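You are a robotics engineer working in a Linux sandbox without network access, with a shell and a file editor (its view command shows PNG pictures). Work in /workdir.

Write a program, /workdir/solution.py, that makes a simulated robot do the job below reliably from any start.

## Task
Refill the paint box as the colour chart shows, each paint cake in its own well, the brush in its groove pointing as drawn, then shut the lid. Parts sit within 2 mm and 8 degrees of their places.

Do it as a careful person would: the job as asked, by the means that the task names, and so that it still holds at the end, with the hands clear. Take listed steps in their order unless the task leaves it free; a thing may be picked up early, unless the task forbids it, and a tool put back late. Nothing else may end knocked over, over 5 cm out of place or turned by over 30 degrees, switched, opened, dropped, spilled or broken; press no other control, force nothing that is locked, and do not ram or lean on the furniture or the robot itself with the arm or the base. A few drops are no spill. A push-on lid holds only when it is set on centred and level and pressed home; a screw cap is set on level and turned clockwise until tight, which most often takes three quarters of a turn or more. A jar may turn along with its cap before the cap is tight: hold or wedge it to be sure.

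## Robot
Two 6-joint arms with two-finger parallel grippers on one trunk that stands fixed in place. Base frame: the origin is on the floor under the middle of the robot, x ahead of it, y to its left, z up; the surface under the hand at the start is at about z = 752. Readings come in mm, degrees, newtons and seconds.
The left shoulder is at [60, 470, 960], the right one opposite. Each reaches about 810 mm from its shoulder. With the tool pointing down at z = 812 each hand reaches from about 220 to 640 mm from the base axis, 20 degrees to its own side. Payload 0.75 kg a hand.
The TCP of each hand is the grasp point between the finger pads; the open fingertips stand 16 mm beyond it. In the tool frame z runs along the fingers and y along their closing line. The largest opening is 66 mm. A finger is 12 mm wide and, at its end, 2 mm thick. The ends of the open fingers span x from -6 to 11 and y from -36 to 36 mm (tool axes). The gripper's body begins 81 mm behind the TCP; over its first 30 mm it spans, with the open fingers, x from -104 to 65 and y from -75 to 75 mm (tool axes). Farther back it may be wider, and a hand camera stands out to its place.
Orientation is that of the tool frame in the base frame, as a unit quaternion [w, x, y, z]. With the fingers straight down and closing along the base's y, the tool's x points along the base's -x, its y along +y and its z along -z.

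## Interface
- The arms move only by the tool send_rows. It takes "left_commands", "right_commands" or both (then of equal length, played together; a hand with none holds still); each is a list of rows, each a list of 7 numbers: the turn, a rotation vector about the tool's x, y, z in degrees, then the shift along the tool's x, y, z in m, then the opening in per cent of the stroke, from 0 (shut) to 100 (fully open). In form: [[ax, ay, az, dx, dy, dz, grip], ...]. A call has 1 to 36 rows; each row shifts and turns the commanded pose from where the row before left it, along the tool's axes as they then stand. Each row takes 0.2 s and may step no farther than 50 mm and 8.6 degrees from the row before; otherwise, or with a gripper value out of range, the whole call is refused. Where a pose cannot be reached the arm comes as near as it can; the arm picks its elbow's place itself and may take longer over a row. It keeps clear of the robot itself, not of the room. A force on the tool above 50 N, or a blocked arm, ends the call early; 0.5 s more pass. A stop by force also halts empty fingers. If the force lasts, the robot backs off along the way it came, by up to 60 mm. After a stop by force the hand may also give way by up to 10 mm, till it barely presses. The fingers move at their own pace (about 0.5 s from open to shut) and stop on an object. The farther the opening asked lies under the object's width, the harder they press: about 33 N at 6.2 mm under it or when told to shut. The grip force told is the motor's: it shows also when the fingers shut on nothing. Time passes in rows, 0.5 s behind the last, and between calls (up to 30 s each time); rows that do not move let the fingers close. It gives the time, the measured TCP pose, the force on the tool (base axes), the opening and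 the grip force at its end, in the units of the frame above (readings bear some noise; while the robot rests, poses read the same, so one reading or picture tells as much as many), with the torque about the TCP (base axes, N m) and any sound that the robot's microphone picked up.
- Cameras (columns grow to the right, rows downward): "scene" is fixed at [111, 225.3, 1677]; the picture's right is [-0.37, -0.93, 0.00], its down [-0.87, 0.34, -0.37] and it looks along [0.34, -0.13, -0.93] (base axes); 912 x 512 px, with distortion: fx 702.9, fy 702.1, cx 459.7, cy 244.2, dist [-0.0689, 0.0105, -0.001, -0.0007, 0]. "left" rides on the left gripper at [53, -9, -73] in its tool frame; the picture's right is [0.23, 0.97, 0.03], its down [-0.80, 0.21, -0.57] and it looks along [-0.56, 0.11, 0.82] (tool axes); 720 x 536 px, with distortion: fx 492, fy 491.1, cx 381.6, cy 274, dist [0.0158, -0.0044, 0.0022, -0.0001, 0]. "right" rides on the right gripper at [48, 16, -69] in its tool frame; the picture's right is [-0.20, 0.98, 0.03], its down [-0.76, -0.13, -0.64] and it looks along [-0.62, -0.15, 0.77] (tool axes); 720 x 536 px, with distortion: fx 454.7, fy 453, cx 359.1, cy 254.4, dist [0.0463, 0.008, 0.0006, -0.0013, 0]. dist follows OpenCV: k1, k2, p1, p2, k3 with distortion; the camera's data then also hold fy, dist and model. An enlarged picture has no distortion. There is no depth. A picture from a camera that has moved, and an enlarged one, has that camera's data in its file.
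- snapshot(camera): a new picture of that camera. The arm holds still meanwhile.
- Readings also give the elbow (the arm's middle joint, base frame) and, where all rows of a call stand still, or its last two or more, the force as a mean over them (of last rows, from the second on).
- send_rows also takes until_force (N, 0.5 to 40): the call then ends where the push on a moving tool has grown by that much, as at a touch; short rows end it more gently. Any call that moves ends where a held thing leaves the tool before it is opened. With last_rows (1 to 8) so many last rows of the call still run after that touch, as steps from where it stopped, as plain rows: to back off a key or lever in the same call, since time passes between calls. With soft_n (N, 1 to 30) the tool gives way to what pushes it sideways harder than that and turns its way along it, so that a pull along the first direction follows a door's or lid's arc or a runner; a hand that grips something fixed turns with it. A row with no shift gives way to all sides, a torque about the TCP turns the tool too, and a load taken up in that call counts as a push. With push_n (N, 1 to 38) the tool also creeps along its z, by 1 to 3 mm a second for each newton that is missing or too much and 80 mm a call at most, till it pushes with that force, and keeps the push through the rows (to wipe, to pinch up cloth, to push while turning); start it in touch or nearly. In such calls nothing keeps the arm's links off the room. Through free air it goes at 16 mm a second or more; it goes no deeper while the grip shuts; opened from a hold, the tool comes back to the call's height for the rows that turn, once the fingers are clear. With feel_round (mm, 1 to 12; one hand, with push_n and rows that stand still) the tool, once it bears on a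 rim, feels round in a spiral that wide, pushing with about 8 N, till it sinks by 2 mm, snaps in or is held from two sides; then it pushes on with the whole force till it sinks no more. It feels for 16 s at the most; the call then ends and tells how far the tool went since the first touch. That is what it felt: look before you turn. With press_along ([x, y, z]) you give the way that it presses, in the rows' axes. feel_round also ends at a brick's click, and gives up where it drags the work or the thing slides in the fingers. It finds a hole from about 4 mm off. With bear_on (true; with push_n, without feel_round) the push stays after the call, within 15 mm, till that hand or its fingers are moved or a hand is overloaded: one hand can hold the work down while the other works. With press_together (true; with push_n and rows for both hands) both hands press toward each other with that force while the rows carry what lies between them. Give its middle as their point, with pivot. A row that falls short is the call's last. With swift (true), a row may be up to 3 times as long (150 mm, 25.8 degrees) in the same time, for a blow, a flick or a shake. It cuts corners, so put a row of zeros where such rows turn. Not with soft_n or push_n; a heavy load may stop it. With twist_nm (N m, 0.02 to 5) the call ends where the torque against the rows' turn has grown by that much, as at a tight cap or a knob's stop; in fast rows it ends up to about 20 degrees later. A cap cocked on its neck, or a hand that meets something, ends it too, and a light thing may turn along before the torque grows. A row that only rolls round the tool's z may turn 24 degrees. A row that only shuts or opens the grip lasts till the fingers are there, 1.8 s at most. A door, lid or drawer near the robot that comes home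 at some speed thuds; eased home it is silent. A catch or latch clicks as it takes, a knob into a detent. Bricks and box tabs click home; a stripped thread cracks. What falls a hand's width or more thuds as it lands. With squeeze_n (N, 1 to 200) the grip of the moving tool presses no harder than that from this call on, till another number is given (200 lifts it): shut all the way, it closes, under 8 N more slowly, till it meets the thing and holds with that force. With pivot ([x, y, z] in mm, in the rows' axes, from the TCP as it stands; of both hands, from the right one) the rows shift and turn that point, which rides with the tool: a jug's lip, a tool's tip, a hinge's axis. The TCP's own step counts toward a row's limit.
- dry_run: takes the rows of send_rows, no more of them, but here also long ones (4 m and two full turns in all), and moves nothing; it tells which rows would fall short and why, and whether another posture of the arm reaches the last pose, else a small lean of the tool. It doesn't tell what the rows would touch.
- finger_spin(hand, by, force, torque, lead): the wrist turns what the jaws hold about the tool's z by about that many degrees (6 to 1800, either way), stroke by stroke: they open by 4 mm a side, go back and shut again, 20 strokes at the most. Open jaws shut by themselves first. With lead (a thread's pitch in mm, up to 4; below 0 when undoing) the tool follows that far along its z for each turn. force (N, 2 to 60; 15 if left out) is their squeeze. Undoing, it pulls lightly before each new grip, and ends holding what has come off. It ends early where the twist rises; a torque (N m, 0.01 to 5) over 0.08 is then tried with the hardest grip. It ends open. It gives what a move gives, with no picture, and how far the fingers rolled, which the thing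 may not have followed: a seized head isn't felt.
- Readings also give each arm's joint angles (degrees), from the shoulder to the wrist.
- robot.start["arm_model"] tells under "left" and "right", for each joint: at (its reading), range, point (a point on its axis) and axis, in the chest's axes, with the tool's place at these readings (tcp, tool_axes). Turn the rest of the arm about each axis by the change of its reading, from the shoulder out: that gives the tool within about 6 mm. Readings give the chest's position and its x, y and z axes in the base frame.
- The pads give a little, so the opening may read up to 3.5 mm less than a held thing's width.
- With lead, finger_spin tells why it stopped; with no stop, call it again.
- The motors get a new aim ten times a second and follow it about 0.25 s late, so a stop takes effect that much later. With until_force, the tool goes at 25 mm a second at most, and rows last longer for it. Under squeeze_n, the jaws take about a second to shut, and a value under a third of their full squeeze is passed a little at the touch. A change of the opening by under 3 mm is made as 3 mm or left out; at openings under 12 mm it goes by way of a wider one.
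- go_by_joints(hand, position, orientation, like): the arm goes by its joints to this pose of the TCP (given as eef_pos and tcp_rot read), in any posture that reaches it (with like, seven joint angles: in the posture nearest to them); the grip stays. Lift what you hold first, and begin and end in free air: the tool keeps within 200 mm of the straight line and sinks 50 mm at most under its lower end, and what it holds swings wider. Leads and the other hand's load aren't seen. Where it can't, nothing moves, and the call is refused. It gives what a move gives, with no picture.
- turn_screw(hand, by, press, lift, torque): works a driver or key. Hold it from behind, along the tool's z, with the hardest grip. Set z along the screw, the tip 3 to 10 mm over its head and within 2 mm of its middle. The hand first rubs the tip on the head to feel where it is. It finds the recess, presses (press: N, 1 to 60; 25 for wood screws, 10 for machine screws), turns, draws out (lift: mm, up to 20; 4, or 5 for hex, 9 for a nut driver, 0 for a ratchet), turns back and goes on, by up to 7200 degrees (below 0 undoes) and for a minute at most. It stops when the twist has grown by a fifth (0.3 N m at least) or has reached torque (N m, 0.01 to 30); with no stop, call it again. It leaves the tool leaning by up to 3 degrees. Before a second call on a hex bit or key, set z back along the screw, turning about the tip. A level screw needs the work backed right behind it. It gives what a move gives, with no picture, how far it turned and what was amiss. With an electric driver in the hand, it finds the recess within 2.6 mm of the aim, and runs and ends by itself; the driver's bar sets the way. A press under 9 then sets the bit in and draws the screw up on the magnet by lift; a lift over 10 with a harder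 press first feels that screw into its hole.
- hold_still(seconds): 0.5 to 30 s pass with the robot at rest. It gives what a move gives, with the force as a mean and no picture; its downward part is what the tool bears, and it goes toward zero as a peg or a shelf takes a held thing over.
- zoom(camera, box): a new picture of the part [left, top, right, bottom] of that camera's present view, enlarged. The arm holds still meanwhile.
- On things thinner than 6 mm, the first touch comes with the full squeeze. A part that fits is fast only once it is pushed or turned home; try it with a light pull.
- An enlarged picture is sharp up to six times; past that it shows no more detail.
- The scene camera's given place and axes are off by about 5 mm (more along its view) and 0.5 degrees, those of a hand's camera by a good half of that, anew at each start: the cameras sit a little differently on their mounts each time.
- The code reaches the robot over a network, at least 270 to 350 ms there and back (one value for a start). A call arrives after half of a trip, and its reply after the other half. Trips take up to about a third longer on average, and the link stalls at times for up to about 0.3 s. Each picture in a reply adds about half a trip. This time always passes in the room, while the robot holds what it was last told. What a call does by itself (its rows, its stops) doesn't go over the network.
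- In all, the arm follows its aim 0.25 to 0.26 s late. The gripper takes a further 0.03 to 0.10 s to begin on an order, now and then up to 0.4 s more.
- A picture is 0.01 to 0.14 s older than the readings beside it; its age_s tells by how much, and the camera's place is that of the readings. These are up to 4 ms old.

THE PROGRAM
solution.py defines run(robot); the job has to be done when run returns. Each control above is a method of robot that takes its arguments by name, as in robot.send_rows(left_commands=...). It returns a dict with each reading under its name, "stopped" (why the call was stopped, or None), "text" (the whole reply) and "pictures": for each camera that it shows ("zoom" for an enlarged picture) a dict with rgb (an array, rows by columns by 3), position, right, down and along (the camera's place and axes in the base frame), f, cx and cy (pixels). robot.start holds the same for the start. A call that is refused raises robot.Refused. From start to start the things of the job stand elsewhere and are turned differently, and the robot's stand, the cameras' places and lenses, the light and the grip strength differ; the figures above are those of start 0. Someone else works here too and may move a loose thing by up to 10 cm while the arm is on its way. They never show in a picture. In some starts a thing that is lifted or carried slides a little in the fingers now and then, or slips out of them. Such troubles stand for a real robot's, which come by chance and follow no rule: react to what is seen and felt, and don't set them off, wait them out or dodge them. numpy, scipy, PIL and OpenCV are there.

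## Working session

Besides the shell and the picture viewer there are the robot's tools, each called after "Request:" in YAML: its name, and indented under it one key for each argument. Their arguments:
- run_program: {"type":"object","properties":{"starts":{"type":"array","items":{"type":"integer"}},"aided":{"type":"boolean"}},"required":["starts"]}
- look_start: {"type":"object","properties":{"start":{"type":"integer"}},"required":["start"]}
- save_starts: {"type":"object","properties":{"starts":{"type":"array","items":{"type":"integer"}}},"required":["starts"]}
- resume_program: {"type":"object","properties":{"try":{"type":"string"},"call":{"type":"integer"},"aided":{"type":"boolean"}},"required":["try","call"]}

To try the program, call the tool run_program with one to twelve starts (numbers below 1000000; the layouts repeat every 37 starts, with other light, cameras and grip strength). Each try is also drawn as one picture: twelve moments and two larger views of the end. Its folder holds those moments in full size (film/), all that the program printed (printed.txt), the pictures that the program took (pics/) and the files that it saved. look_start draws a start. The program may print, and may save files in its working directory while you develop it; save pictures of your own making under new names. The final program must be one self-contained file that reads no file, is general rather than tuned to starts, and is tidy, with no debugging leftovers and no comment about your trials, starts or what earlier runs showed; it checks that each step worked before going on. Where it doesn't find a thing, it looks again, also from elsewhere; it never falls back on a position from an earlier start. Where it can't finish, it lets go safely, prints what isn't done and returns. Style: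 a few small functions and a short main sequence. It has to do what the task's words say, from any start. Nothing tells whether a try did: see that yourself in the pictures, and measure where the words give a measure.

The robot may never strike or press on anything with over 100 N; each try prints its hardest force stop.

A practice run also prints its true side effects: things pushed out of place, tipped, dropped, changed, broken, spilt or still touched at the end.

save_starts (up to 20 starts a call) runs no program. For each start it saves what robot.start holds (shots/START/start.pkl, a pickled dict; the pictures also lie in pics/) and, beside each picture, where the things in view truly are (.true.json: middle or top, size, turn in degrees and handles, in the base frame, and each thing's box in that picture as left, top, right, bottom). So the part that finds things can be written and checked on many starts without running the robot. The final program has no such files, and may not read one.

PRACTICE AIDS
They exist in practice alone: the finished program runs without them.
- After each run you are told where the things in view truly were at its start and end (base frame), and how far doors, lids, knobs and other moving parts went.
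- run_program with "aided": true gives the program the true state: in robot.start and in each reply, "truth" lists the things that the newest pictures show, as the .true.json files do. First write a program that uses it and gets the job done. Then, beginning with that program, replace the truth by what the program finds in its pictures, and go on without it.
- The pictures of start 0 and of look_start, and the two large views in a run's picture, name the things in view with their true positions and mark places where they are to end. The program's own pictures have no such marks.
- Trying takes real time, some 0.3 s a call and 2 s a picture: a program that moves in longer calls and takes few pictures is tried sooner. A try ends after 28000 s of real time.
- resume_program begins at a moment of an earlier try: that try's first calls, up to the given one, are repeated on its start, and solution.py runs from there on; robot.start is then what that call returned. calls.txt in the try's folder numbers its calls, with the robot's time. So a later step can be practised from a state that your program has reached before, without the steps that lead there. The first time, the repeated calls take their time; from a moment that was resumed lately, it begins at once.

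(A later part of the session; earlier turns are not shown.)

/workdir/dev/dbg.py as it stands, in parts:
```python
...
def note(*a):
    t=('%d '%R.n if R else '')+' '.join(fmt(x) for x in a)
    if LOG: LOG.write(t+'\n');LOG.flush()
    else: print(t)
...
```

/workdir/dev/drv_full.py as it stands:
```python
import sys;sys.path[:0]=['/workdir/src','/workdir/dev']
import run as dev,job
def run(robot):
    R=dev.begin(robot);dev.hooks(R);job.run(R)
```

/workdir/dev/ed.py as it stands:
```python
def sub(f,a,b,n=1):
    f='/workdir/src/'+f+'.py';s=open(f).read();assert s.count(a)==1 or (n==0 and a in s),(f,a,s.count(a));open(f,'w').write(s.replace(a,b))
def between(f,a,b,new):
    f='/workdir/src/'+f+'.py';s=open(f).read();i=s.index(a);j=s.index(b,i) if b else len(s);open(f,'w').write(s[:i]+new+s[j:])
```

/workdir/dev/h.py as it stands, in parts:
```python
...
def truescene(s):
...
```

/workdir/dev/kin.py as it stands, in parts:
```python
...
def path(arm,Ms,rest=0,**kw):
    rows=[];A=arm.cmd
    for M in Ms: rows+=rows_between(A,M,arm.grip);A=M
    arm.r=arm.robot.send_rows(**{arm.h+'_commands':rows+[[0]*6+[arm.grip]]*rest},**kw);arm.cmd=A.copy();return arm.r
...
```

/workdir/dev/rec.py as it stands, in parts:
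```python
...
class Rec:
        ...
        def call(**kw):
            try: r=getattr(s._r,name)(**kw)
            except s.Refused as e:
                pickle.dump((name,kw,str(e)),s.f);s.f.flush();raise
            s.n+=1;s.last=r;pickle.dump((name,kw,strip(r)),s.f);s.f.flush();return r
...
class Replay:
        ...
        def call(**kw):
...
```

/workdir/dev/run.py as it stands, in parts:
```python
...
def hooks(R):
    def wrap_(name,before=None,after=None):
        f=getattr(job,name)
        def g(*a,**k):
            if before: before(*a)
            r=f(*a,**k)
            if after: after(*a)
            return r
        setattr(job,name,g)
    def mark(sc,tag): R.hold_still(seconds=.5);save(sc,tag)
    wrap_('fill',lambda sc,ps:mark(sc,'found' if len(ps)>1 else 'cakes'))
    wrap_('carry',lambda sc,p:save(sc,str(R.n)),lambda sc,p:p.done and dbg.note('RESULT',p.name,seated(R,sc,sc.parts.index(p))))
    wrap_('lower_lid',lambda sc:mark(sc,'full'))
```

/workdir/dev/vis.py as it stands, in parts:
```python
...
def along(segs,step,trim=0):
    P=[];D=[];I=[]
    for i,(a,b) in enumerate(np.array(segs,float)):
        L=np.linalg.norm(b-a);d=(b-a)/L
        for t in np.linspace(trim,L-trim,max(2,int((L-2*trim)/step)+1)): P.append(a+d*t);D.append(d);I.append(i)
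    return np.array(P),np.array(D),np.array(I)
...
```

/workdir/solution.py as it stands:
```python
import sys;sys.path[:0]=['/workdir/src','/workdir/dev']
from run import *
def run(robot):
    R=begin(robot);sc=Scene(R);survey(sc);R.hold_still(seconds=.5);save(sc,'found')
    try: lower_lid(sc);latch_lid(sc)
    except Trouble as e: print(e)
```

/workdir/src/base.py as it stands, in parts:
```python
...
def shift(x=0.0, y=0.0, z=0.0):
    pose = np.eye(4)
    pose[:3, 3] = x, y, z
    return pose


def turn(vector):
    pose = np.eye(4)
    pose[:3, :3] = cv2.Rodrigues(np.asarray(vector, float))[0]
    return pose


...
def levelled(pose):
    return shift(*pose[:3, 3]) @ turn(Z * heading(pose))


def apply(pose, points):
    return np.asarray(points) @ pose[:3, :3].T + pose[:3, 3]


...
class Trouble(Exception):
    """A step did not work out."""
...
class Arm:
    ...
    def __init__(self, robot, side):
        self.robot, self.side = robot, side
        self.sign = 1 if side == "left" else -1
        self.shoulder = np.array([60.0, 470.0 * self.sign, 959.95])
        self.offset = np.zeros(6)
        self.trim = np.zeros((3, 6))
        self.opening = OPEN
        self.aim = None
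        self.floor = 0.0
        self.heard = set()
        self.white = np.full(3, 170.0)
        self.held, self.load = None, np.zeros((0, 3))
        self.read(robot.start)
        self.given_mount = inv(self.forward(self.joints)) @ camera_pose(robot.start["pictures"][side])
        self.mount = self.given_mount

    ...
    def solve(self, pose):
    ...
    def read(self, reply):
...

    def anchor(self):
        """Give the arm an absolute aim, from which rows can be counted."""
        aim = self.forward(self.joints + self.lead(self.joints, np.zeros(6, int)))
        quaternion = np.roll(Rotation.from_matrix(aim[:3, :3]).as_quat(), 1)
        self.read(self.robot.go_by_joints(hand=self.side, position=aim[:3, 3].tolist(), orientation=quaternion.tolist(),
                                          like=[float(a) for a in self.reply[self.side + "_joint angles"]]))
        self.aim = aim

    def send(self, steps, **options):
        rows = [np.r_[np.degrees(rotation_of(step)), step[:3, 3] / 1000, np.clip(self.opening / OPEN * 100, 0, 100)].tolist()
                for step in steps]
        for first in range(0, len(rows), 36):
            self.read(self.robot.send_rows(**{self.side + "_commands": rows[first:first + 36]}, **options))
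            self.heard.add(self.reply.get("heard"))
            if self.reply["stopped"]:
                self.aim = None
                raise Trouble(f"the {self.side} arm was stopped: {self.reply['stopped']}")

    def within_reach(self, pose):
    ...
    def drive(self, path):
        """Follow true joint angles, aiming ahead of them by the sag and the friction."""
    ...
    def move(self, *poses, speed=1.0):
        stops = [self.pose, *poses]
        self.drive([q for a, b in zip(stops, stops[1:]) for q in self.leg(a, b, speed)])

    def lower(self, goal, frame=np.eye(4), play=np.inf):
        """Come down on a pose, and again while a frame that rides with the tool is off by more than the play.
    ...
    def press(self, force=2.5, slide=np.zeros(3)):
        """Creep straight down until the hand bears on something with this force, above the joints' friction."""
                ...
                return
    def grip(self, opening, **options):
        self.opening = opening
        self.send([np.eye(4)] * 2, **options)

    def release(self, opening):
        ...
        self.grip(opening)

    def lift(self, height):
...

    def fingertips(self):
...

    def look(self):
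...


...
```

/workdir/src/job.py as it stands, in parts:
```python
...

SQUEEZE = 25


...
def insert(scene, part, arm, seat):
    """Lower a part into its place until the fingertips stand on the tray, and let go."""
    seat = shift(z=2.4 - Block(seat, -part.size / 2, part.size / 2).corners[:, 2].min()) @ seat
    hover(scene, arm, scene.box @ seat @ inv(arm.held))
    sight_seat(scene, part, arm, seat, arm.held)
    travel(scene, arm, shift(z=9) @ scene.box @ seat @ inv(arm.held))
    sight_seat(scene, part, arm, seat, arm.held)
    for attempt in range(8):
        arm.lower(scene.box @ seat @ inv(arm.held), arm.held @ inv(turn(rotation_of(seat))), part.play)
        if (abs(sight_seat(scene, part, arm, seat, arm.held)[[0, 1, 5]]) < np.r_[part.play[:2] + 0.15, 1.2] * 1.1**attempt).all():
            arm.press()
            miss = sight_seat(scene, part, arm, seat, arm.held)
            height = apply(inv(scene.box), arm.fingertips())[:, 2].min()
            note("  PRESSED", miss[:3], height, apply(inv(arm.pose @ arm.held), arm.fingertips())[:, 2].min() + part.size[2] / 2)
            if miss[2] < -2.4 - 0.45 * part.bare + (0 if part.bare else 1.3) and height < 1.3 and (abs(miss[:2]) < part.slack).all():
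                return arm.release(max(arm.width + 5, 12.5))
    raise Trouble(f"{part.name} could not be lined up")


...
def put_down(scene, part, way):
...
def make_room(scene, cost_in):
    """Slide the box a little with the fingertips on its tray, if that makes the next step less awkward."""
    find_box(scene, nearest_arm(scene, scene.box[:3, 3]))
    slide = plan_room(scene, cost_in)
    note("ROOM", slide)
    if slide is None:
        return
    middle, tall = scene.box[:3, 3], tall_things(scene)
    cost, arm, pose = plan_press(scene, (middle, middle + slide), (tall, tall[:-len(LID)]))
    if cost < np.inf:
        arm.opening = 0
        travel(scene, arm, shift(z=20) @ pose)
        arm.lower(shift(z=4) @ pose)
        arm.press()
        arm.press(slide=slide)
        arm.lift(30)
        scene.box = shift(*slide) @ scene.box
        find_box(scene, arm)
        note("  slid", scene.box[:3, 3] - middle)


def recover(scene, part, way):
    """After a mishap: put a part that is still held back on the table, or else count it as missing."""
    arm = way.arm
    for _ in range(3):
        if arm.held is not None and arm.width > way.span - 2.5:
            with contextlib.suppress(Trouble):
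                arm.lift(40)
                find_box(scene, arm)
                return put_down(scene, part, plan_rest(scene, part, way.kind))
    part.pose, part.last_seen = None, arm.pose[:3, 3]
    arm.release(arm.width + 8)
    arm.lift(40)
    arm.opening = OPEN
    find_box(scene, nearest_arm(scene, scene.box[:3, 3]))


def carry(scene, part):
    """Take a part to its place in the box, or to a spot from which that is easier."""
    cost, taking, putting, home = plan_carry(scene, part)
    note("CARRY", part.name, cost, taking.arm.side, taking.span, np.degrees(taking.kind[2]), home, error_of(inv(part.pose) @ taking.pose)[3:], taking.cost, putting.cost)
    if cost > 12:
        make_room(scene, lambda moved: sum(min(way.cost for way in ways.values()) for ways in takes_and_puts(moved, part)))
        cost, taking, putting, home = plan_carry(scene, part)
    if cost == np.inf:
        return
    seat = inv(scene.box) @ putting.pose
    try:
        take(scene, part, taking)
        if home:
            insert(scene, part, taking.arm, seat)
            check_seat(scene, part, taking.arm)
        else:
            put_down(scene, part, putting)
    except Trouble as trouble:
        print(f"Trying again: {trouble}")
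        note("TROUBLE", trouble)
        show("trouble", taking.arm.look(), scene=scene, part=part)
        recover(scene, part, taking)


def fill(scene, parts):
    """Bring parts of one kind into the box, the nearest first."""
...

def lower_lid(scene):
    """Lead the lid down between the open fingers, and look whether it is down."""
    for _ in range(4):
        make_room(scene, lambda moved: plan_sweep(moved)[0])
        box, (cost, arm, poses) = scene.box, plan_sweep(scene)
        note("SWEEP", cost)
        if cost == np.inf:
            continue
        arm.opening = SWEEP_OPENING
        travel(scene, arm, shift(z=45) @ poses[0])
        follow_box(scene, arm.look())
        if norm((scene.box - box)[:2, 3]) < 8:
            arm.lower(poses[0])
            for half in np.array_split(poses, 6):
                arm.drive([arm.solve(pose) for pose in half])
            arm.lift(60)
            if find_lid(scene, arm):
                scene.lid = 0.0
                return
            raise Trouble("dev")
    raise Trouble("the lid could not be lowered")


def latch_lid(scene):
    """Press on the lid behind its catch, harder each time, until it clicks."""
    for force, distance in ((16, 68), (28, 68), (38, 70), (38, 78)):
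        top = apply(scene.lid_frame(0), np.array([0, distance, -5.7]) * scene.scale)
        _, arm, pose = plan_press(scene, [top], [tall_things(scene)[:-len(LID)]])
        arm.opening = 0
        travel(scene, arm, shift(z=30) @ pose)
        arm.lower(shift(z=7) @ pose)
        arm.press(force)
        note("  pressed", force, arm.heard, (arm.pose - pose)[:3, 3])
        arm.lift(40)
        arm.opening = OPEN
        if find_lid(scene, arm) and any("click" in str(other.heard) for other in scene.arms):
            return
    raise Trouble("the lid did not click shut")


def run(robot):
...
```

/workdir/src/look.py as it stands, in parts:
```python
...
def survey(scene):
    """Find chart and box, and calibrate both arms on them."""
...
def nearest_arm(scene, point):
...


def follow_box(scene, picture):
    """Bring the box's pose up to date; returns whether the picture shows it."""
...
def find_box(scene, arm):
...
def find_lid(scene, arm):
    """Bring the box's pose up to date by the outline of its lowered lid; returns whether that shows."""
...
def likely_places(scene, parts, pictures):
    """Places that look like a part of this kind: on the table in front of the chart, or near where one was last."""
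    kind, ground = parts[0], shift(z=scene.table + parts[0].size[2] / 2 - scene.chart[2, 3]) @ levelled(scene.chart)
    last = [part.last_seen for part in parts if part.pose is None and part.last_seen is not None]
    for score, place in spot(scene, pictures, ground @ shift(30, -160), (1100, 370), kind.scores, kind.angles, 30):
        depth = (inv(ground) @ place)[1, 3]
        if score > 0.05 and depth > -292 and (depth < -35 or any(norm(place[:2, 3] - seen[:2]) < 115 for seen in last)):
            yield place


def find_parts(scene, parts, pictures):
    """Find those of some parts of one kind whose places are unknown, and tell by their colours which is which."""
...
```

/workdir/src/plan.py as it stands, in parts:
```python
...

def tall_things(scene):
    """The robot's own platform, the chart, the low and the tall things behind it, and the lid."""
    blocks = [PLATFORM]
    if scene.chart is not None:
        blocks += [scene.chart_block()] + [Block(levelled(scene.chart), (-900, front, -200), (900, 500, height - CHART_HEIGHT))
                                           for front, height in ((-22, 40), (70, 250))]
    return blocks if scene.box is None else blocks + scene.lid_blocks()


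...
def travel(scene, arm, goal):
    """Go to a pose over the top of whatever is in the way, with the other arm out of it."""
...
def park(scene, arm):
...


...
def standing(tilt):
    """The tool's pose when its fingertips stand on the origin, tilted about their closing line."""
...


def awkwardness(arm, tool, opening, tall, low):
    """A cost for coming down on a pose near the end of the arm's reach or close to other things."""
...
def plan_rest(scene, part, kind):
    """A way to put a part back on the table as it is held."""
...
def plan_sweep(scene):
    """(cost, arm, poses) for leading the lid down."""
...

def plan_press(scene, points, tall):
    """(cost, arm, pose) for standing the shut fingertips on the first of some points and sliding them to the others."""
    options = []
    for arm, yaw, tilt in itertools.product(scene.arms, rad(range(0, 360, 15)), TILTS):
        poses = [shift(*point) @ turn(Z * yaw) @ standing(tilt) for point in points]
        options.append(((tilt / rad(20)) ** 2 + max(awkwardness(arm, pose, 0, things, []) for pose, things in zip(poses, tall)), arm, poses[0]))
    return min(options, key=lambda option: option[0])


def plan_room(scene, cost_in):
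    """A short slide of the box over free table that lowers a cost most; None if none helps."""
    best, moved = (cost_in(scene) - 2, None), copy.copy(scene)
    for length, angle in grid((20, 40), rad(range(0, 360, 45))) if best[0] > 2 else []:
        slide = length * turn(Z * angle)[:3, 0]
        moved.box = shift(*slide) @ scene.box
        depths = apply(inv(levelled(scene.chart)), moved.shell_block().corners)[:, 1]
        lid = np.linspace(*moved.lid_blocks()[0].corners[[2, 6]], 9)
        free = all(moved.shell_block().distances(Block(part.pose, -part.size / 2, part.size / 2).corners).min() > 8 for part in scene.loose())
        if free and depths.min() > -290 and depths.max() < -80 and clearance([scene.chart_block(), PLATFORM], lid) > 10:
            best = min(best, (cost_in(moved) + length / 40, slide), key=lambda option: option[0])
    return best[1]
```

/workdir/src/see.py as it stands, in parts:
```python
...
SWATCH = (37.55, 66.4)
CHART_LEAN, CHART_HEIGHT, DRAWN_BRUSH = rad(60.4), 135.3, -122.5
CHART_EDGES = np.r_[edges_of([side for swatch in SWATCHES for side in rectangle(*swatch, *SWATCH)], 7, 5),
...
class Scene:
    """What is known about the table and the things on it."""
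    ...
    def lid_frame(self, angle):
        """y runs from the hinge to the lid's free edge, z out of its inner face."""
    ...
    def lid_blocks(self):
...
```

```bash
cd /workdir && cat > /tmp/e1.py <<'EOF'
import sys;sys.path.insert(0,'dev')
from ed import *
sub('plan','''def tall_things(scene):
    """The robot's own platform, the chart, the low and the tall things behind it, and the lid."""''','''def tall_things(scene, with_lid=True):
    """The robot's own platform, the chart, the low and the tall things behind it, and the open lid."""''')
sub('plan','return blocks if scene.box is None else blocks + scene.lid_blocks()','return blocks + scene.lid_blocks() if with_lid and scene.lid and scene.box is not None else blocks')
sub('plan','tall_things(scene)[:-len(LID)]','tall_things(scene, with_lid=False)')
between('plan','def plan_press','def plan_room','''def plan_press(scene, point, slide=np.zeros(3)):
    """(cost, arm, pose) for standing the shut fingertips on a point of the box and sliding it along."""
    options, tall, others = [], tall_things(scene), tall_things(scene, with_lid=False)
    for arm, yaw, tilt in itertools.product(scene.arms, rad(range(0, 360, 15)), TILTS):
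        pose = shift(*point) @ turn(Z * yaw) @ standing(tilt)
        cost = max(awkwardness(arm, pose, 0, tall, []), awkwardness(arm, shift(*slide) @ pose, 0, others, []))
        options.append((cost + (tilt / rad(20)) ** 2, arm, pose))
    return min(options, key=lambda option: option[0])


''')
sub('job','''    middle, tall = scene.box[:3, 3], tall_things(scene)
    cost, arm, pose = plan_press(scene, (middle, middle + slide), (tall, tall[:-len(LID)]))
''','''    middle = scene.box[:3, 3]
    cost, arm, pose = plan_press(scene, middle, slide)
''')
sub('job','''            if miss[2] < -2.4 - 0.45 * part.bare + (0 if part.bare else 1.3) and height < 1.3 and (abs(miss[:2]) < part.slack).all():''',
'''            if max(height, miss[2] + GAP + part.bare) < 1.35 and (abs(miss[:2]) < part.slack).all():''')
sub('job','seat = shift(z=2.4 - Block','seat = shift(z=GAP - Block')
sub('job','SQUEEZE = 25\n','SQUEEZE = 25  # newtons\nGAP = 2.4  # how far over the tray a part is lined up with its place\n')
sub('base','''        self.read(self.robot.go_by_joints(hand=self.side, position=aim[:3, 3].tolist(), orientation=quaternion.tolist(),
                                          like=[float(a) for a in self.reply[self.side + "_joint angles"]]))
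''','''        self.call(self.robot.go_by_joints, hand=self.side, position=aim[:3, 3].tolist(), orientation=quaternion.tolist(),
                  like=[float(angle) for angle in self.reply[self.side + "_joint angles"]])
''')
sub('base','''            self.read(self.robot.send_rows(**{self.side + "_commands": rows[first:first + 36]}, **options))
            self.heard.add(self.reply.get("heard"))
            if self.reply["stopped"]:
                self.aim = None
                raise Trouble(f"the {self.side} arm was stopped: {self.reply['stopped']}")
''','''            self.call(self.robot.send_rows, **{self.side + "_commands": rows[first:first + 36]}, **options)
''')
sub('base','''    def anchor(self):''','''    def call(self, control, **arguments):
        try:
            self.read(control(**arguments))
            self.clicks += "click" in str(self.reply.get("heard"))
            hindrance = self.reply["stopped"]
        except self.robot.Refused as refusal:
            hindrance = refusal
        if hindrance:
            self.aim = None
            raise Trouble(f"the {self.side} arm was stopped: {hindrance}")

    def anchor(self):''')
sub('base','self.heard = set()','self.clicks = 0')
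sub('base','''                return
    def grip(''','''                return

    def grip(''')
between('job','def recover','def carry','''def rise(scene, arm):
    """Draw the fingers straight up, clear of the box's tray and of what lies on the table."""
    arm.lift(max(5, scene.table + 50 - arm.fingertips()[:, 2].min()))


def let_go(scene, arm):
    """Set down whatever is still held right below the hand."""
    if arm.held is not None and arm.width > 2:
        arm.move(shift(z=min(0, scene.table + 35 - arm.fingertips()[:, 2].min())) @ arm.pose, speed=0.4)
        arm.press()
    arm.release(arm.width + 8)
    rise(scene, arm)


def recover(scene, part, way):
    """After a mishap: put a part that is still held back on the table, or else count it as missing."""
    arm = way.arm
    for _ in range(3):
        if arm.held is not None and arm.width > way.span - 2.5:
            with contextlib.suppress(Trouble):
                rise(scene, arm)
                find_box(scene, arm)
                return put_down(scene, part, plan_rest(scene, part, way.kind))
    part.pose, part.last_seen = None, arm.pose[:3, 3]
    let_go(scene, arm)
    arm.opening = OPEN
    find_box(scene, nearest_arm(scene, scene.box[:3, 3]))


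''')
between('job','def lower_lid',None,'''def lower_lid(scene):
    """Lead the lid down between the open fingers, and look whether it is down."""
    for _ in range(4):
        make_room(scene, lambda moved: plan_sweep(moved)[0])
        box, (cost, arm, poses) = scene.box, plan_sweep(scene)
        note("SWEEP", cost)
        if cost == np.inf or (inv(levelled(scene.chart)) @ box)[1, 3] < TABLE_EDGE + 30:
            continue
        arm.opening = SWEEP_OPENING
        travel(scene, arm, shift(z=45) @ poses[0])
        follow_box(scene, arm.look())
        if norm((scene.box - box)[:2, 3]) < 8:
            arm.lower(poses[0])
            arm.drive([arm.solve(pose) for pose in poses])
            arm.lift(60)
            if find_lid(scene, arm):
                scene.lid = 0.0
                return
    raise Trouble("the lid could not be lowered")


def shut_lid(scene):
    """Lower the lid, then press on it behind its catch, harder each time, until it has clicked."""
    clicks = sum(arm.clicks for arm in scene.arms)
    lower_lid(scene)
    for force, distance in ((16, 68), (28, 68), (38, 70), (38, 76), (38, 80)):
        _, arm, pose = plan_press(scene, apply(scene.lid_frame(0), np.array([0, distance, -5.7]) * scene.scale))
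        arm.opening = 0
        travel(scene, arm, shift(z=30) @ pose)
        arm.lower(shift(z=7) @ pose)
        arm.press(force)
        note("  pressed", force, arm.clicks, (arm.pose - pose)[:3, 3])
        arm.lift(40)
        arm.opening = OPEN
        if find_lid(scene, arm) and sum(arm.clicks for arm in scene.arms) > clicks:
            return
    raise Trouble("the lid did not click shut")


def withdraw(scene):
    """Leave the hands empty and clear of the table."""
    for _ in range(3):
        with contextlib.suppress(Trouble):
            if scene.busy is not None:
                if scene.busy.held is not None:
                    let_go(scene, scene.busy)
                park(scene, scene.busy)


def run(robot):
    scene = Scene(robot)
    try:
        survey(scene)
        cakes, brush = scene.parts[:-1], scene.parts[-1:]
        find_parts(scene, brush, scene.pictures)
        find_parts(scene, cakes, scene.pictures)
        fill(scene, cakes)
        fill(scene, brush)
        if not all(part.done for part in scene.parts):
            raise Trouble("the lid stays open without " + ", ".join(part.name for part in scene.parts if not part.done))
        shut_lid(scene)
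    except (Trouble, robot.Refused) as trouble:
        print(f"Not done: {trouble}")
    withdraw(scene)
''')
sub('see','CHART_LEAN, CHART_HEIGHT, DRAWN_BRUSH = rad(60.4), 135.3, -122.5','CHART_LEAN, CHART_HEIGHT, DRAWN_BRUSH, TABLE_EDGE = rad(60.4), 135.3, -122.5, -292')
sub('look','depth > -292','depth > TABLE_EDGE')
sub('plan','depths.min() > -290','depths.min() > TABLE_EDGE')
EOF
python3 /tmp/e1.py && sed -i "s/wrap_('lower_lid'/wrap_('shut_lid'/" dev/run.py && cat dev/h.py | head -60 && python3 - <<'EOF'
import sys;sys.path[:0]=['/workdir/src','/workdir/dev']
from h import *
import job
d=[]
for s in range(37):
    sc=truescene(s); d.append((inv(levelled(sc.chart))@sc.box)[:2,3])
print(np.min(d,0),np.max(d,0))
EOF
```

```text
import sys;sys.path[:0]=['/workdir/src','/workdir/dev','/workdir']
import rec,job,see,base,dbg,pickle,glob,time,os
from job import *
from mont import mont
def bgr(im): return np.ascontiguousarray(np.clip(np.nan_to_num(im),0,255).astype(np.uint8)[...,::-1])
def draw(im,p,pose,E,c=(0,255,0),k=1,o=(0,0)):
    for u in p.pixels(apply(inv(p.pose)@pose,E[:,:3])):
        if abs(u).max()<5000: cv2.circle(im,tuple((((u-o+.5)*k-.5)*16).astype(int).tolist()),12,c,-1,cv2.LINE_AA,4)
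    return im
N=['white','yellow','scarlet','crimson','bright blue','dark blue','light green','dark green','ochre','light brown','dark brown','black']
def truescene(s):
    class R: start=pickle.load(open(f'/workdir/shots/{s}/start.pkl','rb'))
    sc=Scene(R);t=rec.layout(s);b=t['watercolour paint box'];c=t['colour chart']
    sc.scale=b['size'][0]/142;sc.table=b['foot_top_z'][0];sc.palette=np.ones((12,3))
    sc.box=shift(*b['centre'][:2],sc.table+13*sc.scale)@turn(Z*rad(b['yaw']-180))@shift(y=3.2*sc.scale)
    sc.chart=shift(*c['centre'][:2],sc.table+135.3)@turn(Z*rad(c['yaw']))@turn(X*CHART_LEAN)
    sc.parts=[Cake(sc,i) for i in range(12)]+[Brush(sc,np.pi)]
    for p,n in zip(sc.parts,[n+' paint cake' for n in N]+['pocket paintbrush']):
        if n in t: p.pose=shift(*t[n]['centre'][:2],sc.table+p.size[2]/2)@turn(Z*rad(t[n]['yaw']))
    return sc
def pictures(run,ns):
    """raw picture data by call number"""
    d='/workdir/runs/'+run;R=[r for r in rec.records(d) if not isinstance(r[2],str)]
    files=sorted([f for f in glob.glob(d+'/pics/*.png') if not os.path.basename(f).startswith('000_')],key=lambda f:int(os.path.basename(f).split('_')[0]));k=0;out={};mv=R[0][2]
    for n,(name,kw,r) in enumerate(R):
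        if n==0: continue
        if 'left_eef_pos' in r: mv=r
        for c,p in r['pictures'].items():
            if n in ns: out[n]=(c,dict(p,rgb=cv2.imread(files[k])[...,::-1].copy()),mv,r.get('truth',[]))
            k+=1
    return out
def metas(run):
    out=[];f=open(f'/workdir/runs/{run}/meta.pkl','rb')
    while True:
        try: out.append(pickle.load(f))
        except EOFError: return out
def rebuild(run,pick,tag='found'):
    sc=pickle.load(open(f'/workdir/runs/{run}/scene_{tag}.pkl','rb'));M=[m for m in metas(run) if pick(m)];P=pictures(run,{m['n'] for m in M})
    for m in M:
        c,data,mv,T=P[m['n']];a=copy.copy(sc.arms[c=='right']);a.__dict__.update(m['arm'])
        if m['box'] is not None: sc.box=m['box'];sc.well_colours=m['well_colours']
        m['truth']={t['name']:t for t in T}
        yield sc,m,Picture(a,data)Traceback (most recent call last):
  File "<stdin>", line 6, in <module>
  File "/workdir/dev/h.py", line 13, in truescene
    sc=Scene(R);t=rec.layout(s);b=t['watercolour paint box'];c=t['colour chart']
                                                               ~^^^^^^^^^^^^^^^^
KeyError: 'colour chart'
```

```bash
cd /workdir && python3 - <<'EOF'
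import sys;sys.path[:0]=['/workdir/src','/workdir/dev']
from h import *
import job
d=[]
for s in range(37):
    try: sc=truescene(s); d.append((inv(levelled(sc.chart))@sc.box)[:2,3])
    except KeyError: print('skip',s)
print(np.min(d,0),np.max(d,0), np.sort(np.array(d)[:,1]))
EOF
cp dev/drv_full.py solution.py
```

```text
skip 10
skip 14
skip 16
[ -89.19 -218.24] [  28.04 -166.11] [-218.24 -217.78 -213.78 -212.31 -210.64 -209.96 -207.91 -207.70 -205.29 -204.78 -203.20 -199.33 -198.94 -198.01 -197.75 -197.44 -196.39 -194.39 -193.80 -193.68 -191.69 -191.56 -190.76 -189.99 -189.92 -188.77 -187.66
 -187.36 -183.65 -183.39 -180.62 -173.89 -166.62 -166.11]
```

Request:
run_program:
  starts: [12,31,24,8,20,2,4,6,9,11]
  aided: true

```text
start 12: the program ran to its end; ended at 2155 s after 1066 calls; force stops 0; side effects: none; picture: runs/027_start12/film.png
truly, at the start (base frame, mm): watercolour paint box middle [483.0, 65.0, 758.0], turned 43.0 degrees; light green paint cake middle [546.0, -97.0, 753.0], turned 169.0 degrees; white paint cake middle [374.0, -227.0, 753.0], turned -145.0 degrees; dark green paint cake middle [410.0, -114.0, 753.0], turned -62.0 degrees; yellow paint cake middle [434.0, -147.0, 753.0], turned 89.0 degrees; ochre paint cake middle [496.0, -73.0, 753.0], turned 121.0 degrees; scarlet paint cake middle [531.0, -129.0, 753.0], turned 73.0 degrees; light brown paint cake middle [425.0, -24.0, 753.0], turned -21.0 degrees; crimson paint cake middle [475.0, -263.0, 753.0], turned 85.0 degrees; dark brown paint cake middle [511.0, -280.0, 753.0], turned -4.0 degrees; bright blue paint cake middle [376.0, -174.0, 753.0], turned -158.0 degrees; black paint cake middle [511.0, -220.0, 753.0], turned 48.0 degrees; dark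 blue paint cake middle [482.0, -118.0, 753.0], turned 175.0 degrees; pocket paintbrush middle [461.0, 221.0, 752.0], turned 60.0 degrees; paint box lid middle [531.0, 13.0, 802.0], turned to 122.0 degrees (shut 0.0, open 122.0); colour chart middle [677.0, 35.0, 885.0], turned -100.0 degrees
truly, at the end (base frame, mm): watercolour paint box middle [488.0, 136.0, 758.0], turned 31.0 degrees; rinsing bowl middle [571.0, -514.0, 781.0], turned -63.0 degrees; sponge middle [636.0, -379.0, 767.0]
truly, parts that move: paint box lid turns from 0 (shut) to 122 (open) degrees: 122 at the start, -0 to 122 on the way, -0 at the end
Trying again: the paint box has moved
Trying again: paint cake 3 is not where it was
Trying again: paint cake 2 could not be lined up
Trying again: paint cake 5 could not be lined up

start 31: the program ran to its end; ended at 1690 s after 867 calls; force stops 0; side effects: none; picture: runs/027_start31/film.png
truly, at the start (base frame, mm): watercolour paint box middle [458.0, 267.0, 767.0], turned 173.0 degrees; light green paint cake middle [412.0, -82.0, 762.0], turned -70.0 degrees; white paint cake middle [570.0, -109.0, 762.0], turned 179.0 degrees; dark green paint cake middle [478.0, -144.0, 762.0], turned -92.0 degrees; yellow paint cake middle [484.0, 104.0, 762.0], turned 4.0 degrees; ochre paint cake middle [490.0, -41.0, 762.0], turned 47.0 degrees; scarlet paint cake middle [407.0, 65.0, 762.0], turned 147.0 degrees; light brown paint cake middle [537.0, 49.0, 762.0], turned 98.0 degrees; crimson paint cake middle [424.0, -131.0, 762.0], turned -113.0 degrees; dark brown paint cake middle [448.0, 31.0, 762.0], turned -8.0 degrees; bright blue paint cake middle [491.0, -90.0, 762.0], turned 77.0 degrees; black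 paint cake middle [534.0, -95.0, 762.0], turned -151.0 degrees; dark blue paint cake middle [564.0, -45.0, 762.0], turned 123.0 degrees; pocket paintbrush middle [471.0, 375.0, 760.0], turned 179.0 degrees; paint box lid middle [468.0, 341.0, 814.0], turned to 122.0 degrees (shut 0.0, open 122.0); colour chart middle [672.0, 198.0, 893.0], turned -89.0 degrees
truly, at the end (base frame, mm): watercolour paint box middle [487.0, 223.0, 767.0], turned 172.0 degrees; paint box lid middle [487.0, 221.0, 780.0], turned to -0.0 degrees (shut 0.0, open 122.0)
truly, parts that move: paint box lid turns from 0 (shut) to 122 (open) degrees: 122 at the start, -0 to 122 on the way, -0 at the end

start 24: the program ran to its end; ended at 1734 s after 865 calls; force stops 0; side effects: none; picture: runs/027_start24/film.png
truly, at the start (base frame, mm): watercolour paint box middle [418.0, 104.0, 758.0], turned -19.0 degrees; light green paint cake middle [357.0, -224.0, 753.0], turned -135.0 degrees; white paint cake middle [473.0, -60.0, 753.0], turned 59.0 degrees; dark green paint cake middle [417.0, -186.0, 753.0], turned 173.0 degrees; yellow paint cake middle [452.0, -20.0, 753.0], turned -170.0 degrees; ochre paint cake middle [519.0, -127.0, 753.0], turned -83.0 degrees; scarlet paint cake middle [489.0, -26.0, 753.0], turned 137.0 degrees; light brown paint cake middle [383.0, -140.0, 753.0], turned -167.0 degrees; crimson paint cake middle [355.0, -75.0, 753.0], turned 24.0 degrees; dark brown paint cake middle [457.0, -121.0, 753.0], turned -165.0 degrees; bright blue paint cake middle [334.0, 7.0, 753.0], turned -167.0 degrees; black paint cake middle [434.0, -78.0, 753.0], turned 160.0 degrees; dark blue paint cake middle [392.0, -39.0, 753.0],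 turned 170.0 degrees; pocket paintbrush middle [430.0, 268.0, 752.0], turned -57.0 degrees; paint box lid middle [394.0, 35.0, 803.0], turned to 122.0 degrees (shut 0.0, open 122.0); colour chart middle [606.0, 139.0, 885.0], turned -87.0 degrees
truly, at the end (base frame, mm): watercolour paint box middle [428.0, 98.0, 758.0], turned -19.0 degrees; plain gift card middle [550.0, 656.0, 750.0], turned -47.0 degrees; bauble card middle [616.0, 535.0, 750.0], turned -83.0 degrees; rinsing bowl middle [647.0, -470.0, 778.0], turned -59.0 degrees; felt pen middle [648.0, 386.0, 757.0], turned -90.0 degrees; pencil middle [667.0, 417.0, 754.0], turned 6.0 degrees; sponge middle [626.0, -296.0, 767.0]
truly, parts that move: paint box lid turns from 0 (shut) to 122 (open) degrees: 122 at the start, -0 to 122 on the way, -0 at the end
Trying again: paint cake 1 is not where it was

start 8: the program ran to its end; ended at 1454 s after 741 calls; force stops 0; side effects: none; picture: runs/027_start8/film.png
truly, at the start (base frame, mm): watercolour paint box middle [442.0, 174.0, 753.0], turned -67.0 degrees; light green paint cake middle [388.0, -167.0, 747.0], turned 1.0 degrees; white paint cake middle [333.0, -107.0, 747.0], turned -168.0 degrees; dark green paint cake middle [401.0, -105.0, 747.0], turned -13.0 degrees; yellow paint cake middle [326.0, 9.0, 747.0], turned -11.0 degrees; ochre paint cake middle [483.0, -41.0, 747.0], turned 164.0 degrees; scarlet paint cake middle [434.0, -154.0, 747.0], turned -11.0 degrees; light brown paint cake middle [361.0, -9.0, 747.0], turned -162.0 degrees; crimson paint cake middle [448.0, 55.0, 747.0], turned 166.0 degrees; dark brown paint cake middle [389.0, -62.0, 747.0], turned -106.0 degrees; bright blue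 paint cake middle [323.0, -49.0, 747.0], turned 61.0 degrees; black paint cake middle [479.0, -147.0, 747.0], turned -60.0 degrees; dark blue paint cake middle [449.0, -77.0, 747.0], turned -73.0 degrees; pocket paintbrush middle [500.0, 284.0, 746.0], turned -30.0 degrees; paint box lid middle [372.0, 145.0, 800.0], turned to 122.0 degrees (shut 0.0, open 122.0); colour chart middle [624.0, 133.0, 879.0], turned -98.0 degrees
truly, at the end (base frame, mm): watercolour paint box middle [451.0, 175.0, 753.0], turned -68.0 degrees; rinsing bowl middle [603.0, -450.0, 775.0], turned -64.0 degrees; paint box lid middle [453.0, 176.0, 766.0], turned to -0.0 degrees (shut 0.0, open 122.0); sponge middle [572.0, -265.0, 762.0]
truly, parts that move: paint box lid turns from 0 (shut) to 122 (open) degrees: 122 at the start, -0 to 122 on the way, -0 at the end

start 20: the program ran to its end; ended at 1945 s after 962 calls; force stops 0; side effects: none; picture: runs/027_start20/film.png
truly, at the start (base frame, mm): watercolour paint box middle [421.0, 228.0, 755.0], turned 97.0 degrees; light green paint cake middle [385.0, 124.0, 750.0], turned 84.0 degrees; white paint cake middle [393.0, 62.0, 750.0], turned -88.0 degrees; dark green paint cake middle [530.0, 147.0, 750.0], turned -168.0 degrees; yellow paint cake middle [542.0, -66.0, 750.0], turned 53.0 degrees; ochre paint cake middle [413.0, 29.0, 750.0], turned 126.0 degrees; scarlet paint cake middle [492.0, 135.0, 750.0], turned 74.0 degrees; light brown paint cake middle [517.0, 87.0, 750.0], turned -15.0 degrees; crimson paint cake middle [563.0, -19.0, 750.0], turned -157.0 degrees; dark brown paint cake middle [448.0, 54.0, 750.0], turned 60.0 degrees; bright blue paint cake middle [397.0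, -49.0, 750.0], turned 7.0 degrees; black paint cake middle [438.0, 108.0, 750.0], turned 87.0 degrees; dark blue paint cake middle [485.0, -25.0, 750.0], turned -139.0 degrees; pocket paintbrush middle [439.0, 416.0, 749.0], turned -31.0 degrees; paint box lid middle [494.0, 237.0, 801.0], turned to 122.0 degrees (shut 0.0, open 122.0); colour chart middle [640.0, 264.0, 882.0], turned -86.0 degrees
truly, at the end (base frame, mm): watercolour paint box middle [427.0, 221.0, 755.0], turned 98.0 degrees; light green paint cake middle [409.0, 269.0, 758.0], turned -82.0 degrees; white paint cake middle [440.0, 273.0, 758.0], turned -82.0 degrees; dark green paint cake middle [412.0, 249.0, 758.0], turned 98.0 degrees; yellow paint cake middle [443.0, 254.0, 758.0], turned -82.0 degrees; ochre paint cake middle [414.0, 229.0, 758.0], turned 98.0 degrees; scarlet paint cake middle [446.0, 234.0, 758.0], turned 98.0 degrees; light brown paint cake middle [420.0, 190.0, 758.0], turned 98.0 degrees; crimson paint cake middle [449.0, 214.0, 758.0], turned 97.0 degrees; dark brown paint cake middle [420.0, 190.0, 765.0], turned -82.0 degrees; bright blue paint cake middle [452.0, 195.0, 758.0], turned 98.0 degrees; black paint cake middle [422.0, 169.0, 758.0], turned -82.0 degrees; dark blue paint cake middle [455.0, 175.0, 758.0], turned -82.0 degrees; pocket paintbrush middle [393.0, 217.0, 760.0], turned 99.0 degrees; paint box lid middle [500.0, 231.0, 801.0], turned to 122.0 degrees (shut 0.0, open 122.0); colour chart middle [640.0, 264.0, 882.0], turned -86.0 degrees
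truly, parts that move: paint box lid turns from 0 (shut) to 122 (open) degrees: 122 at the start, 122 to 122 on the way, 122 at the end
Trying again: paint cake 11 did not sink into its place
Trying again: paint cake 11 was not gripped
Trying again: paint cake 10 is not where it was
Trying again: paint cake 10 is not where it was
Trying again: paint cake 11 did not sink into its place
Trying again: paint cake 10 is not where it was
Trying again: paint cake 10 is not where it was
Trying again: paint cake 10 is not where it was
Trying again: paint cake 10 is not where it was
Not done: the lid stays open without paint cake 10, paint cake 11

start 2: the program ran to its end; ended at 1757 s after 864 calls; force stops 0; side effects: none; picture: runs/027_start2/film.png
truly, at the start (base frame, mm): watercolour paint box middle [399.0, 229.0, 761.0], turned 5.0 degrees; light green paint cake middle [477.0, -86.0, 756.0], turned -150.0 degrees; white paint cake middle [453.0, -38.0, 756.0], turned 178.0 degrees; dark green paint cake middle [404.0, -116.0, 756.0], turned 27.0 degrees; yellow paint cake middle [497.0, -6.0, 756.0], turned 7.0 degrees; ochre paint cake middle [502.0, 108.0, 756.0], turned 47.0 degrees; scarlet paint cake middle [384.0, 4.0, 756.0], turned 91.0 degrees; light brown paint cake middle [451.0, 17.0, 756.0], turned -172.0 degrees; crimson paint cake middle [520.0, -87.0, 756.0], turned -180.0 degrees; dark brown paint cake middle [366.0, 105.0, 756.0], turned 167.0 degrees; bright blue paint cake middle [566.0, -18.0, 756.0], turned 1.0 degrees; black paint cake middle [443.0, 77.0, 756.0], turned -155.0 degrees; dark blue paint cake middle [381.0, -33.0, 756.0], turned -91.0 degrees; pocket paintbrush middle [402.0, 525.0, 754.0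], turned 51.0 degrees; paint box lid middle [407.0, 151.0, 810.0], turned to 122.0 degrees (shut 0.0, open 122.0); colour chart middle [604.0, 263.0, 887.0], turned -82.0 degrees
truly, at the end (base frame, mm): watercolour paint box middle [407.0, 250.0, 761.0], turned 6.0 degrees; paint box lid middle [406.0, 252.0, 775.0], turned to -0.0 degrees (shut 0.0, open 122.0); colour chart middle [604.0, 263.0, 887.0], turned -82.0 degrees; bauble card middle [571.0, 645.0, 752.0], turned -85.0 degrees; pencil middle [640.0, 545.0, 756.0], turned 11.0 degrees
truly, parts that move: paint box lid turns from 0 (shut) to 122 (open) degrees: 122 at the start, -0 to 122 on the way, -0 at the end
Trying again: paint cake 12 was not gripped
Trying again: paint cake 9 is not where it was
Trying again: paint cake 11 is not where it was

start 4: the program ran to its end; ended at 1190 s after 614 calls; force stops 0; side effects: none; picture: runs/027_start4/film.png
truly, at the start (base frame, mm): watercolour paint box middle [384.0, 328.0, 751.0], turned -6.0 degrees; light green paint cake middle [471.0, 104.0, 746.0], turned -159.0 degrees; white paint cake middle [500.0, 150.0, 746.0], turned 160.0 degrees; dark green paint cake middle [409.0, 21.0, 746.0], turned -54.0 degrees; yellow paint cake middle [542.0, 32.0, 746.0], turned -174.0 degrees; ochre paint cake middle [352.0, 158.0, 746.0], turned -158.0 degrees; scarlet paint cake middle [428.0, 94.0, 746.0], turned -161.0 degrees; light brown paint cake middle [425.0, -18.0, 746.0], turned 14.0 degrees; crimson paint cake middle [565.0, -49.0, 746.0], turned -180.0 degrees; dark brown paint cake middle [485.0, 33.0, 746.0], turned 61.0 degrees; bright blue paint cake middle [386.0, 119.0, 746.0], turned -22.0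 degrees; black paint cake middle [455.0, 160.0, 746.0], turned -2.0 degrees; dark blue paint cake middle [489.0, -13.0, 746.0], turned 83.0 degrees; pocket paintbrush middle [274.0, 528.0, 745.0], turned 129.0 degrees; paint box lid middle [376.0, 254.0, 797.0], turned to 122.0 degrees (shut 0.0, open 122.0); colour chart middle [594.0, 333.0, 878.0], turned -75.0 degrees
truly, at the end (base frame, mm): watercolour paint box middle [410.0, 317.0, 751.0], turned -6.0 degrees; paint box lid middle [410.0, 320.0, 764.0], turned to -0.0 degrees (shut 0.0, open 122.0); colour chart middle [594.0, 333.0, 878.0], turned -75.0 degrees; felt pen middle [584.0, 584.0, 749.0], turned -77.0 degrees; bauble card middle [492.0, 726.0, 743.0], turned -85.0 degrees; pencil middle [578.0, 638.0, 747.0], turned 15.0 degrees
truly, parts that move: paint box lid turns from 0 (shut) to 122 (open) degrees: 122 at the start, -0 to 122 on the way, -0 at the end

start 6: the program did not end by itself; ended at 198 s after 84 calls; force stops 0; side effects: none; picture: runs/027_start6/film.png
truly, at the start (base frame, mm): watercolour paint box middle [368.0, 187.0, 756.0], turned 70.0 degrees; light green paint cake middle [312.0, -163.0, 750.0], turned -122.0 degrees; white paint cake middle [424.0, -110.0, 750.0], turned -169.0 degrees; dark green paint cake middle [409.0, -170.0, 750.0], turned 129.0 degrees; yellow paint cake middle [297.0, -68.0, 750.0], turned 162.0 degrees; ochre paint cake middle [447.0, -40.0, 750.0], turned 67.0 degrees; scarlet paint cake middle [363.0, -58.0, 750.0], turned 35.0 degrees; light brown paint cake middle [328.0, 7.0, 750.0], turned -80.0 degrees; crimson paint cake middle [469.0, -141.0, 750.0], turned -178.0 degrees; dark brown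 paint cake middle [455.0, -88.0, 750.0], turned -171.0 degrees; bright blue paint cake middle [322.0, -115.0, 750.0], turned 22.0 degrees; black paint cake middle [396.0, 9.0, 750.0], turned -16.0 degrees; dark blue paint cake middle [439.0, 18.0, 750.0], turned -18.0 degrees; pocket paintbrush middle [313.0, 283.0, 749.0], turned 27.0 degrees; paint box lid middle [441.0, 162.0, 804.0], turned to 122.0 degrees (shut 0.0, open 122.0); colour chart middle [559.0, 182.0, 882.0], turned -87.0 degrees
truly, at the end (base frame, mm): watercolour paint box middle [368.0, 187.0, 756.0], turned 70.0 degrees; light green paint cake middle [312.0, -163.0, 750.0], turned -122.0 degrees; white paint cake middle [424.0, -110.0, 750.0], turned -169.0 degrees; dark green paint cake middle [409.0, -170.0, 750.0], turned 129.0 degrees; yellow paint cake middle [297.0, -68.0, 750.0], turned 162.0 degrees; ochre paint cake middle [447.0, -40.0, 750.0], turned 67.0 degrees; scarlet paint cake middle [363.0, -58.0, 750.0], turned 35.0 degrees; light brown paint cake middle [328.0, 7.0, 750.0], turned -80.0 degrees; crimson paint cake middle [469.0, -141.0, 750.0], turned -178.0 degrees; dark brown paint cake middle [455.0, -88.0, 750.0], turned -171.0 degrees; bright blue paint cake middle [322.0, -115.0, 750.0], turned 22.0 degrees; black paint cake middle [396.0, 9.0, 750.0], turned -16.0 degrees; dark blue paint cake middle [439.0, 18.0, 750.0], turned -18.0 degrees; pocket paintbrush middle [313.0, 283.0, 749.0], turned 27.0 degrees; paint box lid middle [441.0, 162.0, 804.0], turned to 122.0 degrees (shut 0.0, open 122.0); colour chart middle [559.0, 182.0, 882.0], turned -87.0 degrees
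truly, parts that move: paint box lid turns from 0 (shut) to 122 (open) degrees: 122 at the start, 122 to 122 on the way, 122 at the end

start 9: the program ran to its end; ended at 1693 s after 828 calls; force stops 0; side effects: none; picture: runs/027_start9/film.png
truly, at the start (base frame, mm): watercolour paint box middle [373.0, 112.0, 751.0], turned -39.0 degrees; light green paint cake middle [278.0, -164.0, 746.0], turned 93.0 degrees; white paint cake middle [326.0, -135.0, 746.0], turned 142.0 degrees; dark green paint cake middle [475.0, -153.0, 746.0], turned -84.0 degrees; yellow paint cake middle [351.0, -155.0, 746.0], turned -52.0 degrees; ochre paint cake middle [371.0, -114.0, 746.0], turned -113.0 degrees; scarlet paint cake middle [436.0, -225.0, 746.0], turned -143.0 degrees; light brown paint cake middle [304.0, -206.0, 746.0], turned 18.0 degrees; crimson paint cake middle [396.0, -29.0, 746.0], turned -150.0 degrees; dark brown paint cake middle [390.0, -175.0, 746.0], turned 4.0 degrees; bright blue paint cake middle [280.0, -45.0, 746.0], turned 118.0 degrees; black paint cake middle [347.0, -211.0, 746.0], turned -129.0 degrees; dark blue paint cake middle [315.0, -90.0, 746.0], turned -86.0 degrees; pocket paintbrush middle [319.0, 320.0, 745.0], turned -80.0 degrees; paint box lid middle [325.0, 53.0, 799.0], turned to 122.0 degrees (shut 0.0, open 122.0); colour chart middle [562.0, 89.0, 878.0], turned -92.0 degrees
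truly, at the end (base frame, mm): watercolour paint box middle [378.0, 104.0, 751.0], turned -36.0 degrees; rinsing bowl middle [578.0, -533.0, 773.0], turned -103.0 degrees; bauble card middle [595.0, 493.0, 743.0], turned -102.0 degrees; sponge middle [593.0, -325.0, 760.0]; plain gift card middle [601.0, 618.0, 743.0], turned -97.0 degrees; felt pen middle [622.0, 332.0, 750.0], turned -94.0 degrees
truly, parts that move: paint box lid turns from 0 (shut) to 122 (open) degrees: 122 at the start, -0 to 122 on the way, -0 at the end
Trying again: paint cake 10 is not where it was
Trying again: paint cake 4 is not where it was

start 11: the program ran to its end; ended at 1184 s after 628 calls; force stops 0; side effects: none; picture: runs/027_start11/film.png
truly, at the start (base frame, mm): watercolour paint box middle [371.0, 220.0, 763.0], turned 106.0 degrees; light green paint cake middle [492.0, -56.0, 757.0], turned -114.0 degrees; white paint cake middle [445.0, -104.0, 757.0], turned -24.0 degrees; dark green paint cake middle [380.0, 25.0, 757.0], turned -8.0 degrees; yellow paint cake middle [377.0, -52.0, 757.0], turned 110.0 degrees; ochre paint cake middle [330.0, 55.0, 757.0], turned -144.0 degrees; scarlet paint cake middle [459.0, 87.0, 757.0], turned 126.0 degrees; light brown paint cake middle [476.0, 44.0, 757.0], turned 94.0 degrees; crimson paint cake middle [344.0, -95.0, 757.0], turned 178.0 degrees; dark brown paint cake middle [452.0, -13.0, 757.0], turned 114.0 degrees; bright blue paint cake middle [414.0, -77.0, 757.0], turned 37.0 degrees; black paint cake middle [383.0, 109.0, 757.0], turned 79.0 degrees; dark blue paint cake middle [421.0, 41.0, 757.0], turned -25.0 degrees; pocket paintbrush middle [375.0, 368.0, 756.0], turned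 -149.0 degrees; paint box lid middle [448.0, 243.0, 813.0], turned to 122.0 degrees (shut 0.0, open 122.0); colour chart middle [582.0, 254.0, 888.0], turned -84.0 degrees
truly, at the end (base frame, mm): watercolour paint box middle [383.0, 211.0, 763.0], turned 105.0 degrees; paint box lid middle [381.0, 210.0, 777.0], turned to -0.0 degrees (shut 0.0, open 122.0); colour chart middle [582.0, 254.0, 888.0], turned -84.0 degrees; pencil middle [611.0, 537.0, 758.0], turned -5.0 degrees; bauble card middle [561.0, 647.0, 754.0], turned -72.0 degrees
truly, parts that move: paint box lid turns from 0 (shut) to 122 (open) degrees: 122 at the start, -0 to 122 on the way, -0 at the end
Trying again: paint cake 10 is not where it was
```

```bash
cd /workdir; free -m; tail -5 runs/027_start6/log.txt; cat runs/027_start6/printed.txt; tail -3 runs/027_start6/calls.txt | cut -c1-200; dmesg 2>/dev/null | tail -5; cat /sys/fs/cgroup/memory.max /sys/fs/cgroup/memory.peak /sys/fs/cgroup/memory.events 2>/dev/null; df -h /workdir | tail -1; du -sh runs
```

```text
               total        used        free      shared  buff/cache   available
Mem:            3983         350        3353          13         515        3633
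Swap:              0           0           0
64 found paint cake 12 [397.16 12.03 749.99] 0.04
64 found paint cake 7 [315.58 -160.65 749.77] 0.10
64 found paint cake 9 [448.80 -36.60 749.88] 0.09
64 found paint cake 11 [457.29 -83.46 749.90] 0.08
65 SAVED found
82 194.3 s snapshot
83 197.0 s send_rows
84 197.3 s snapshot
/dev/vda        252G  6.8G   75G   9% /
4.8G	runs
```

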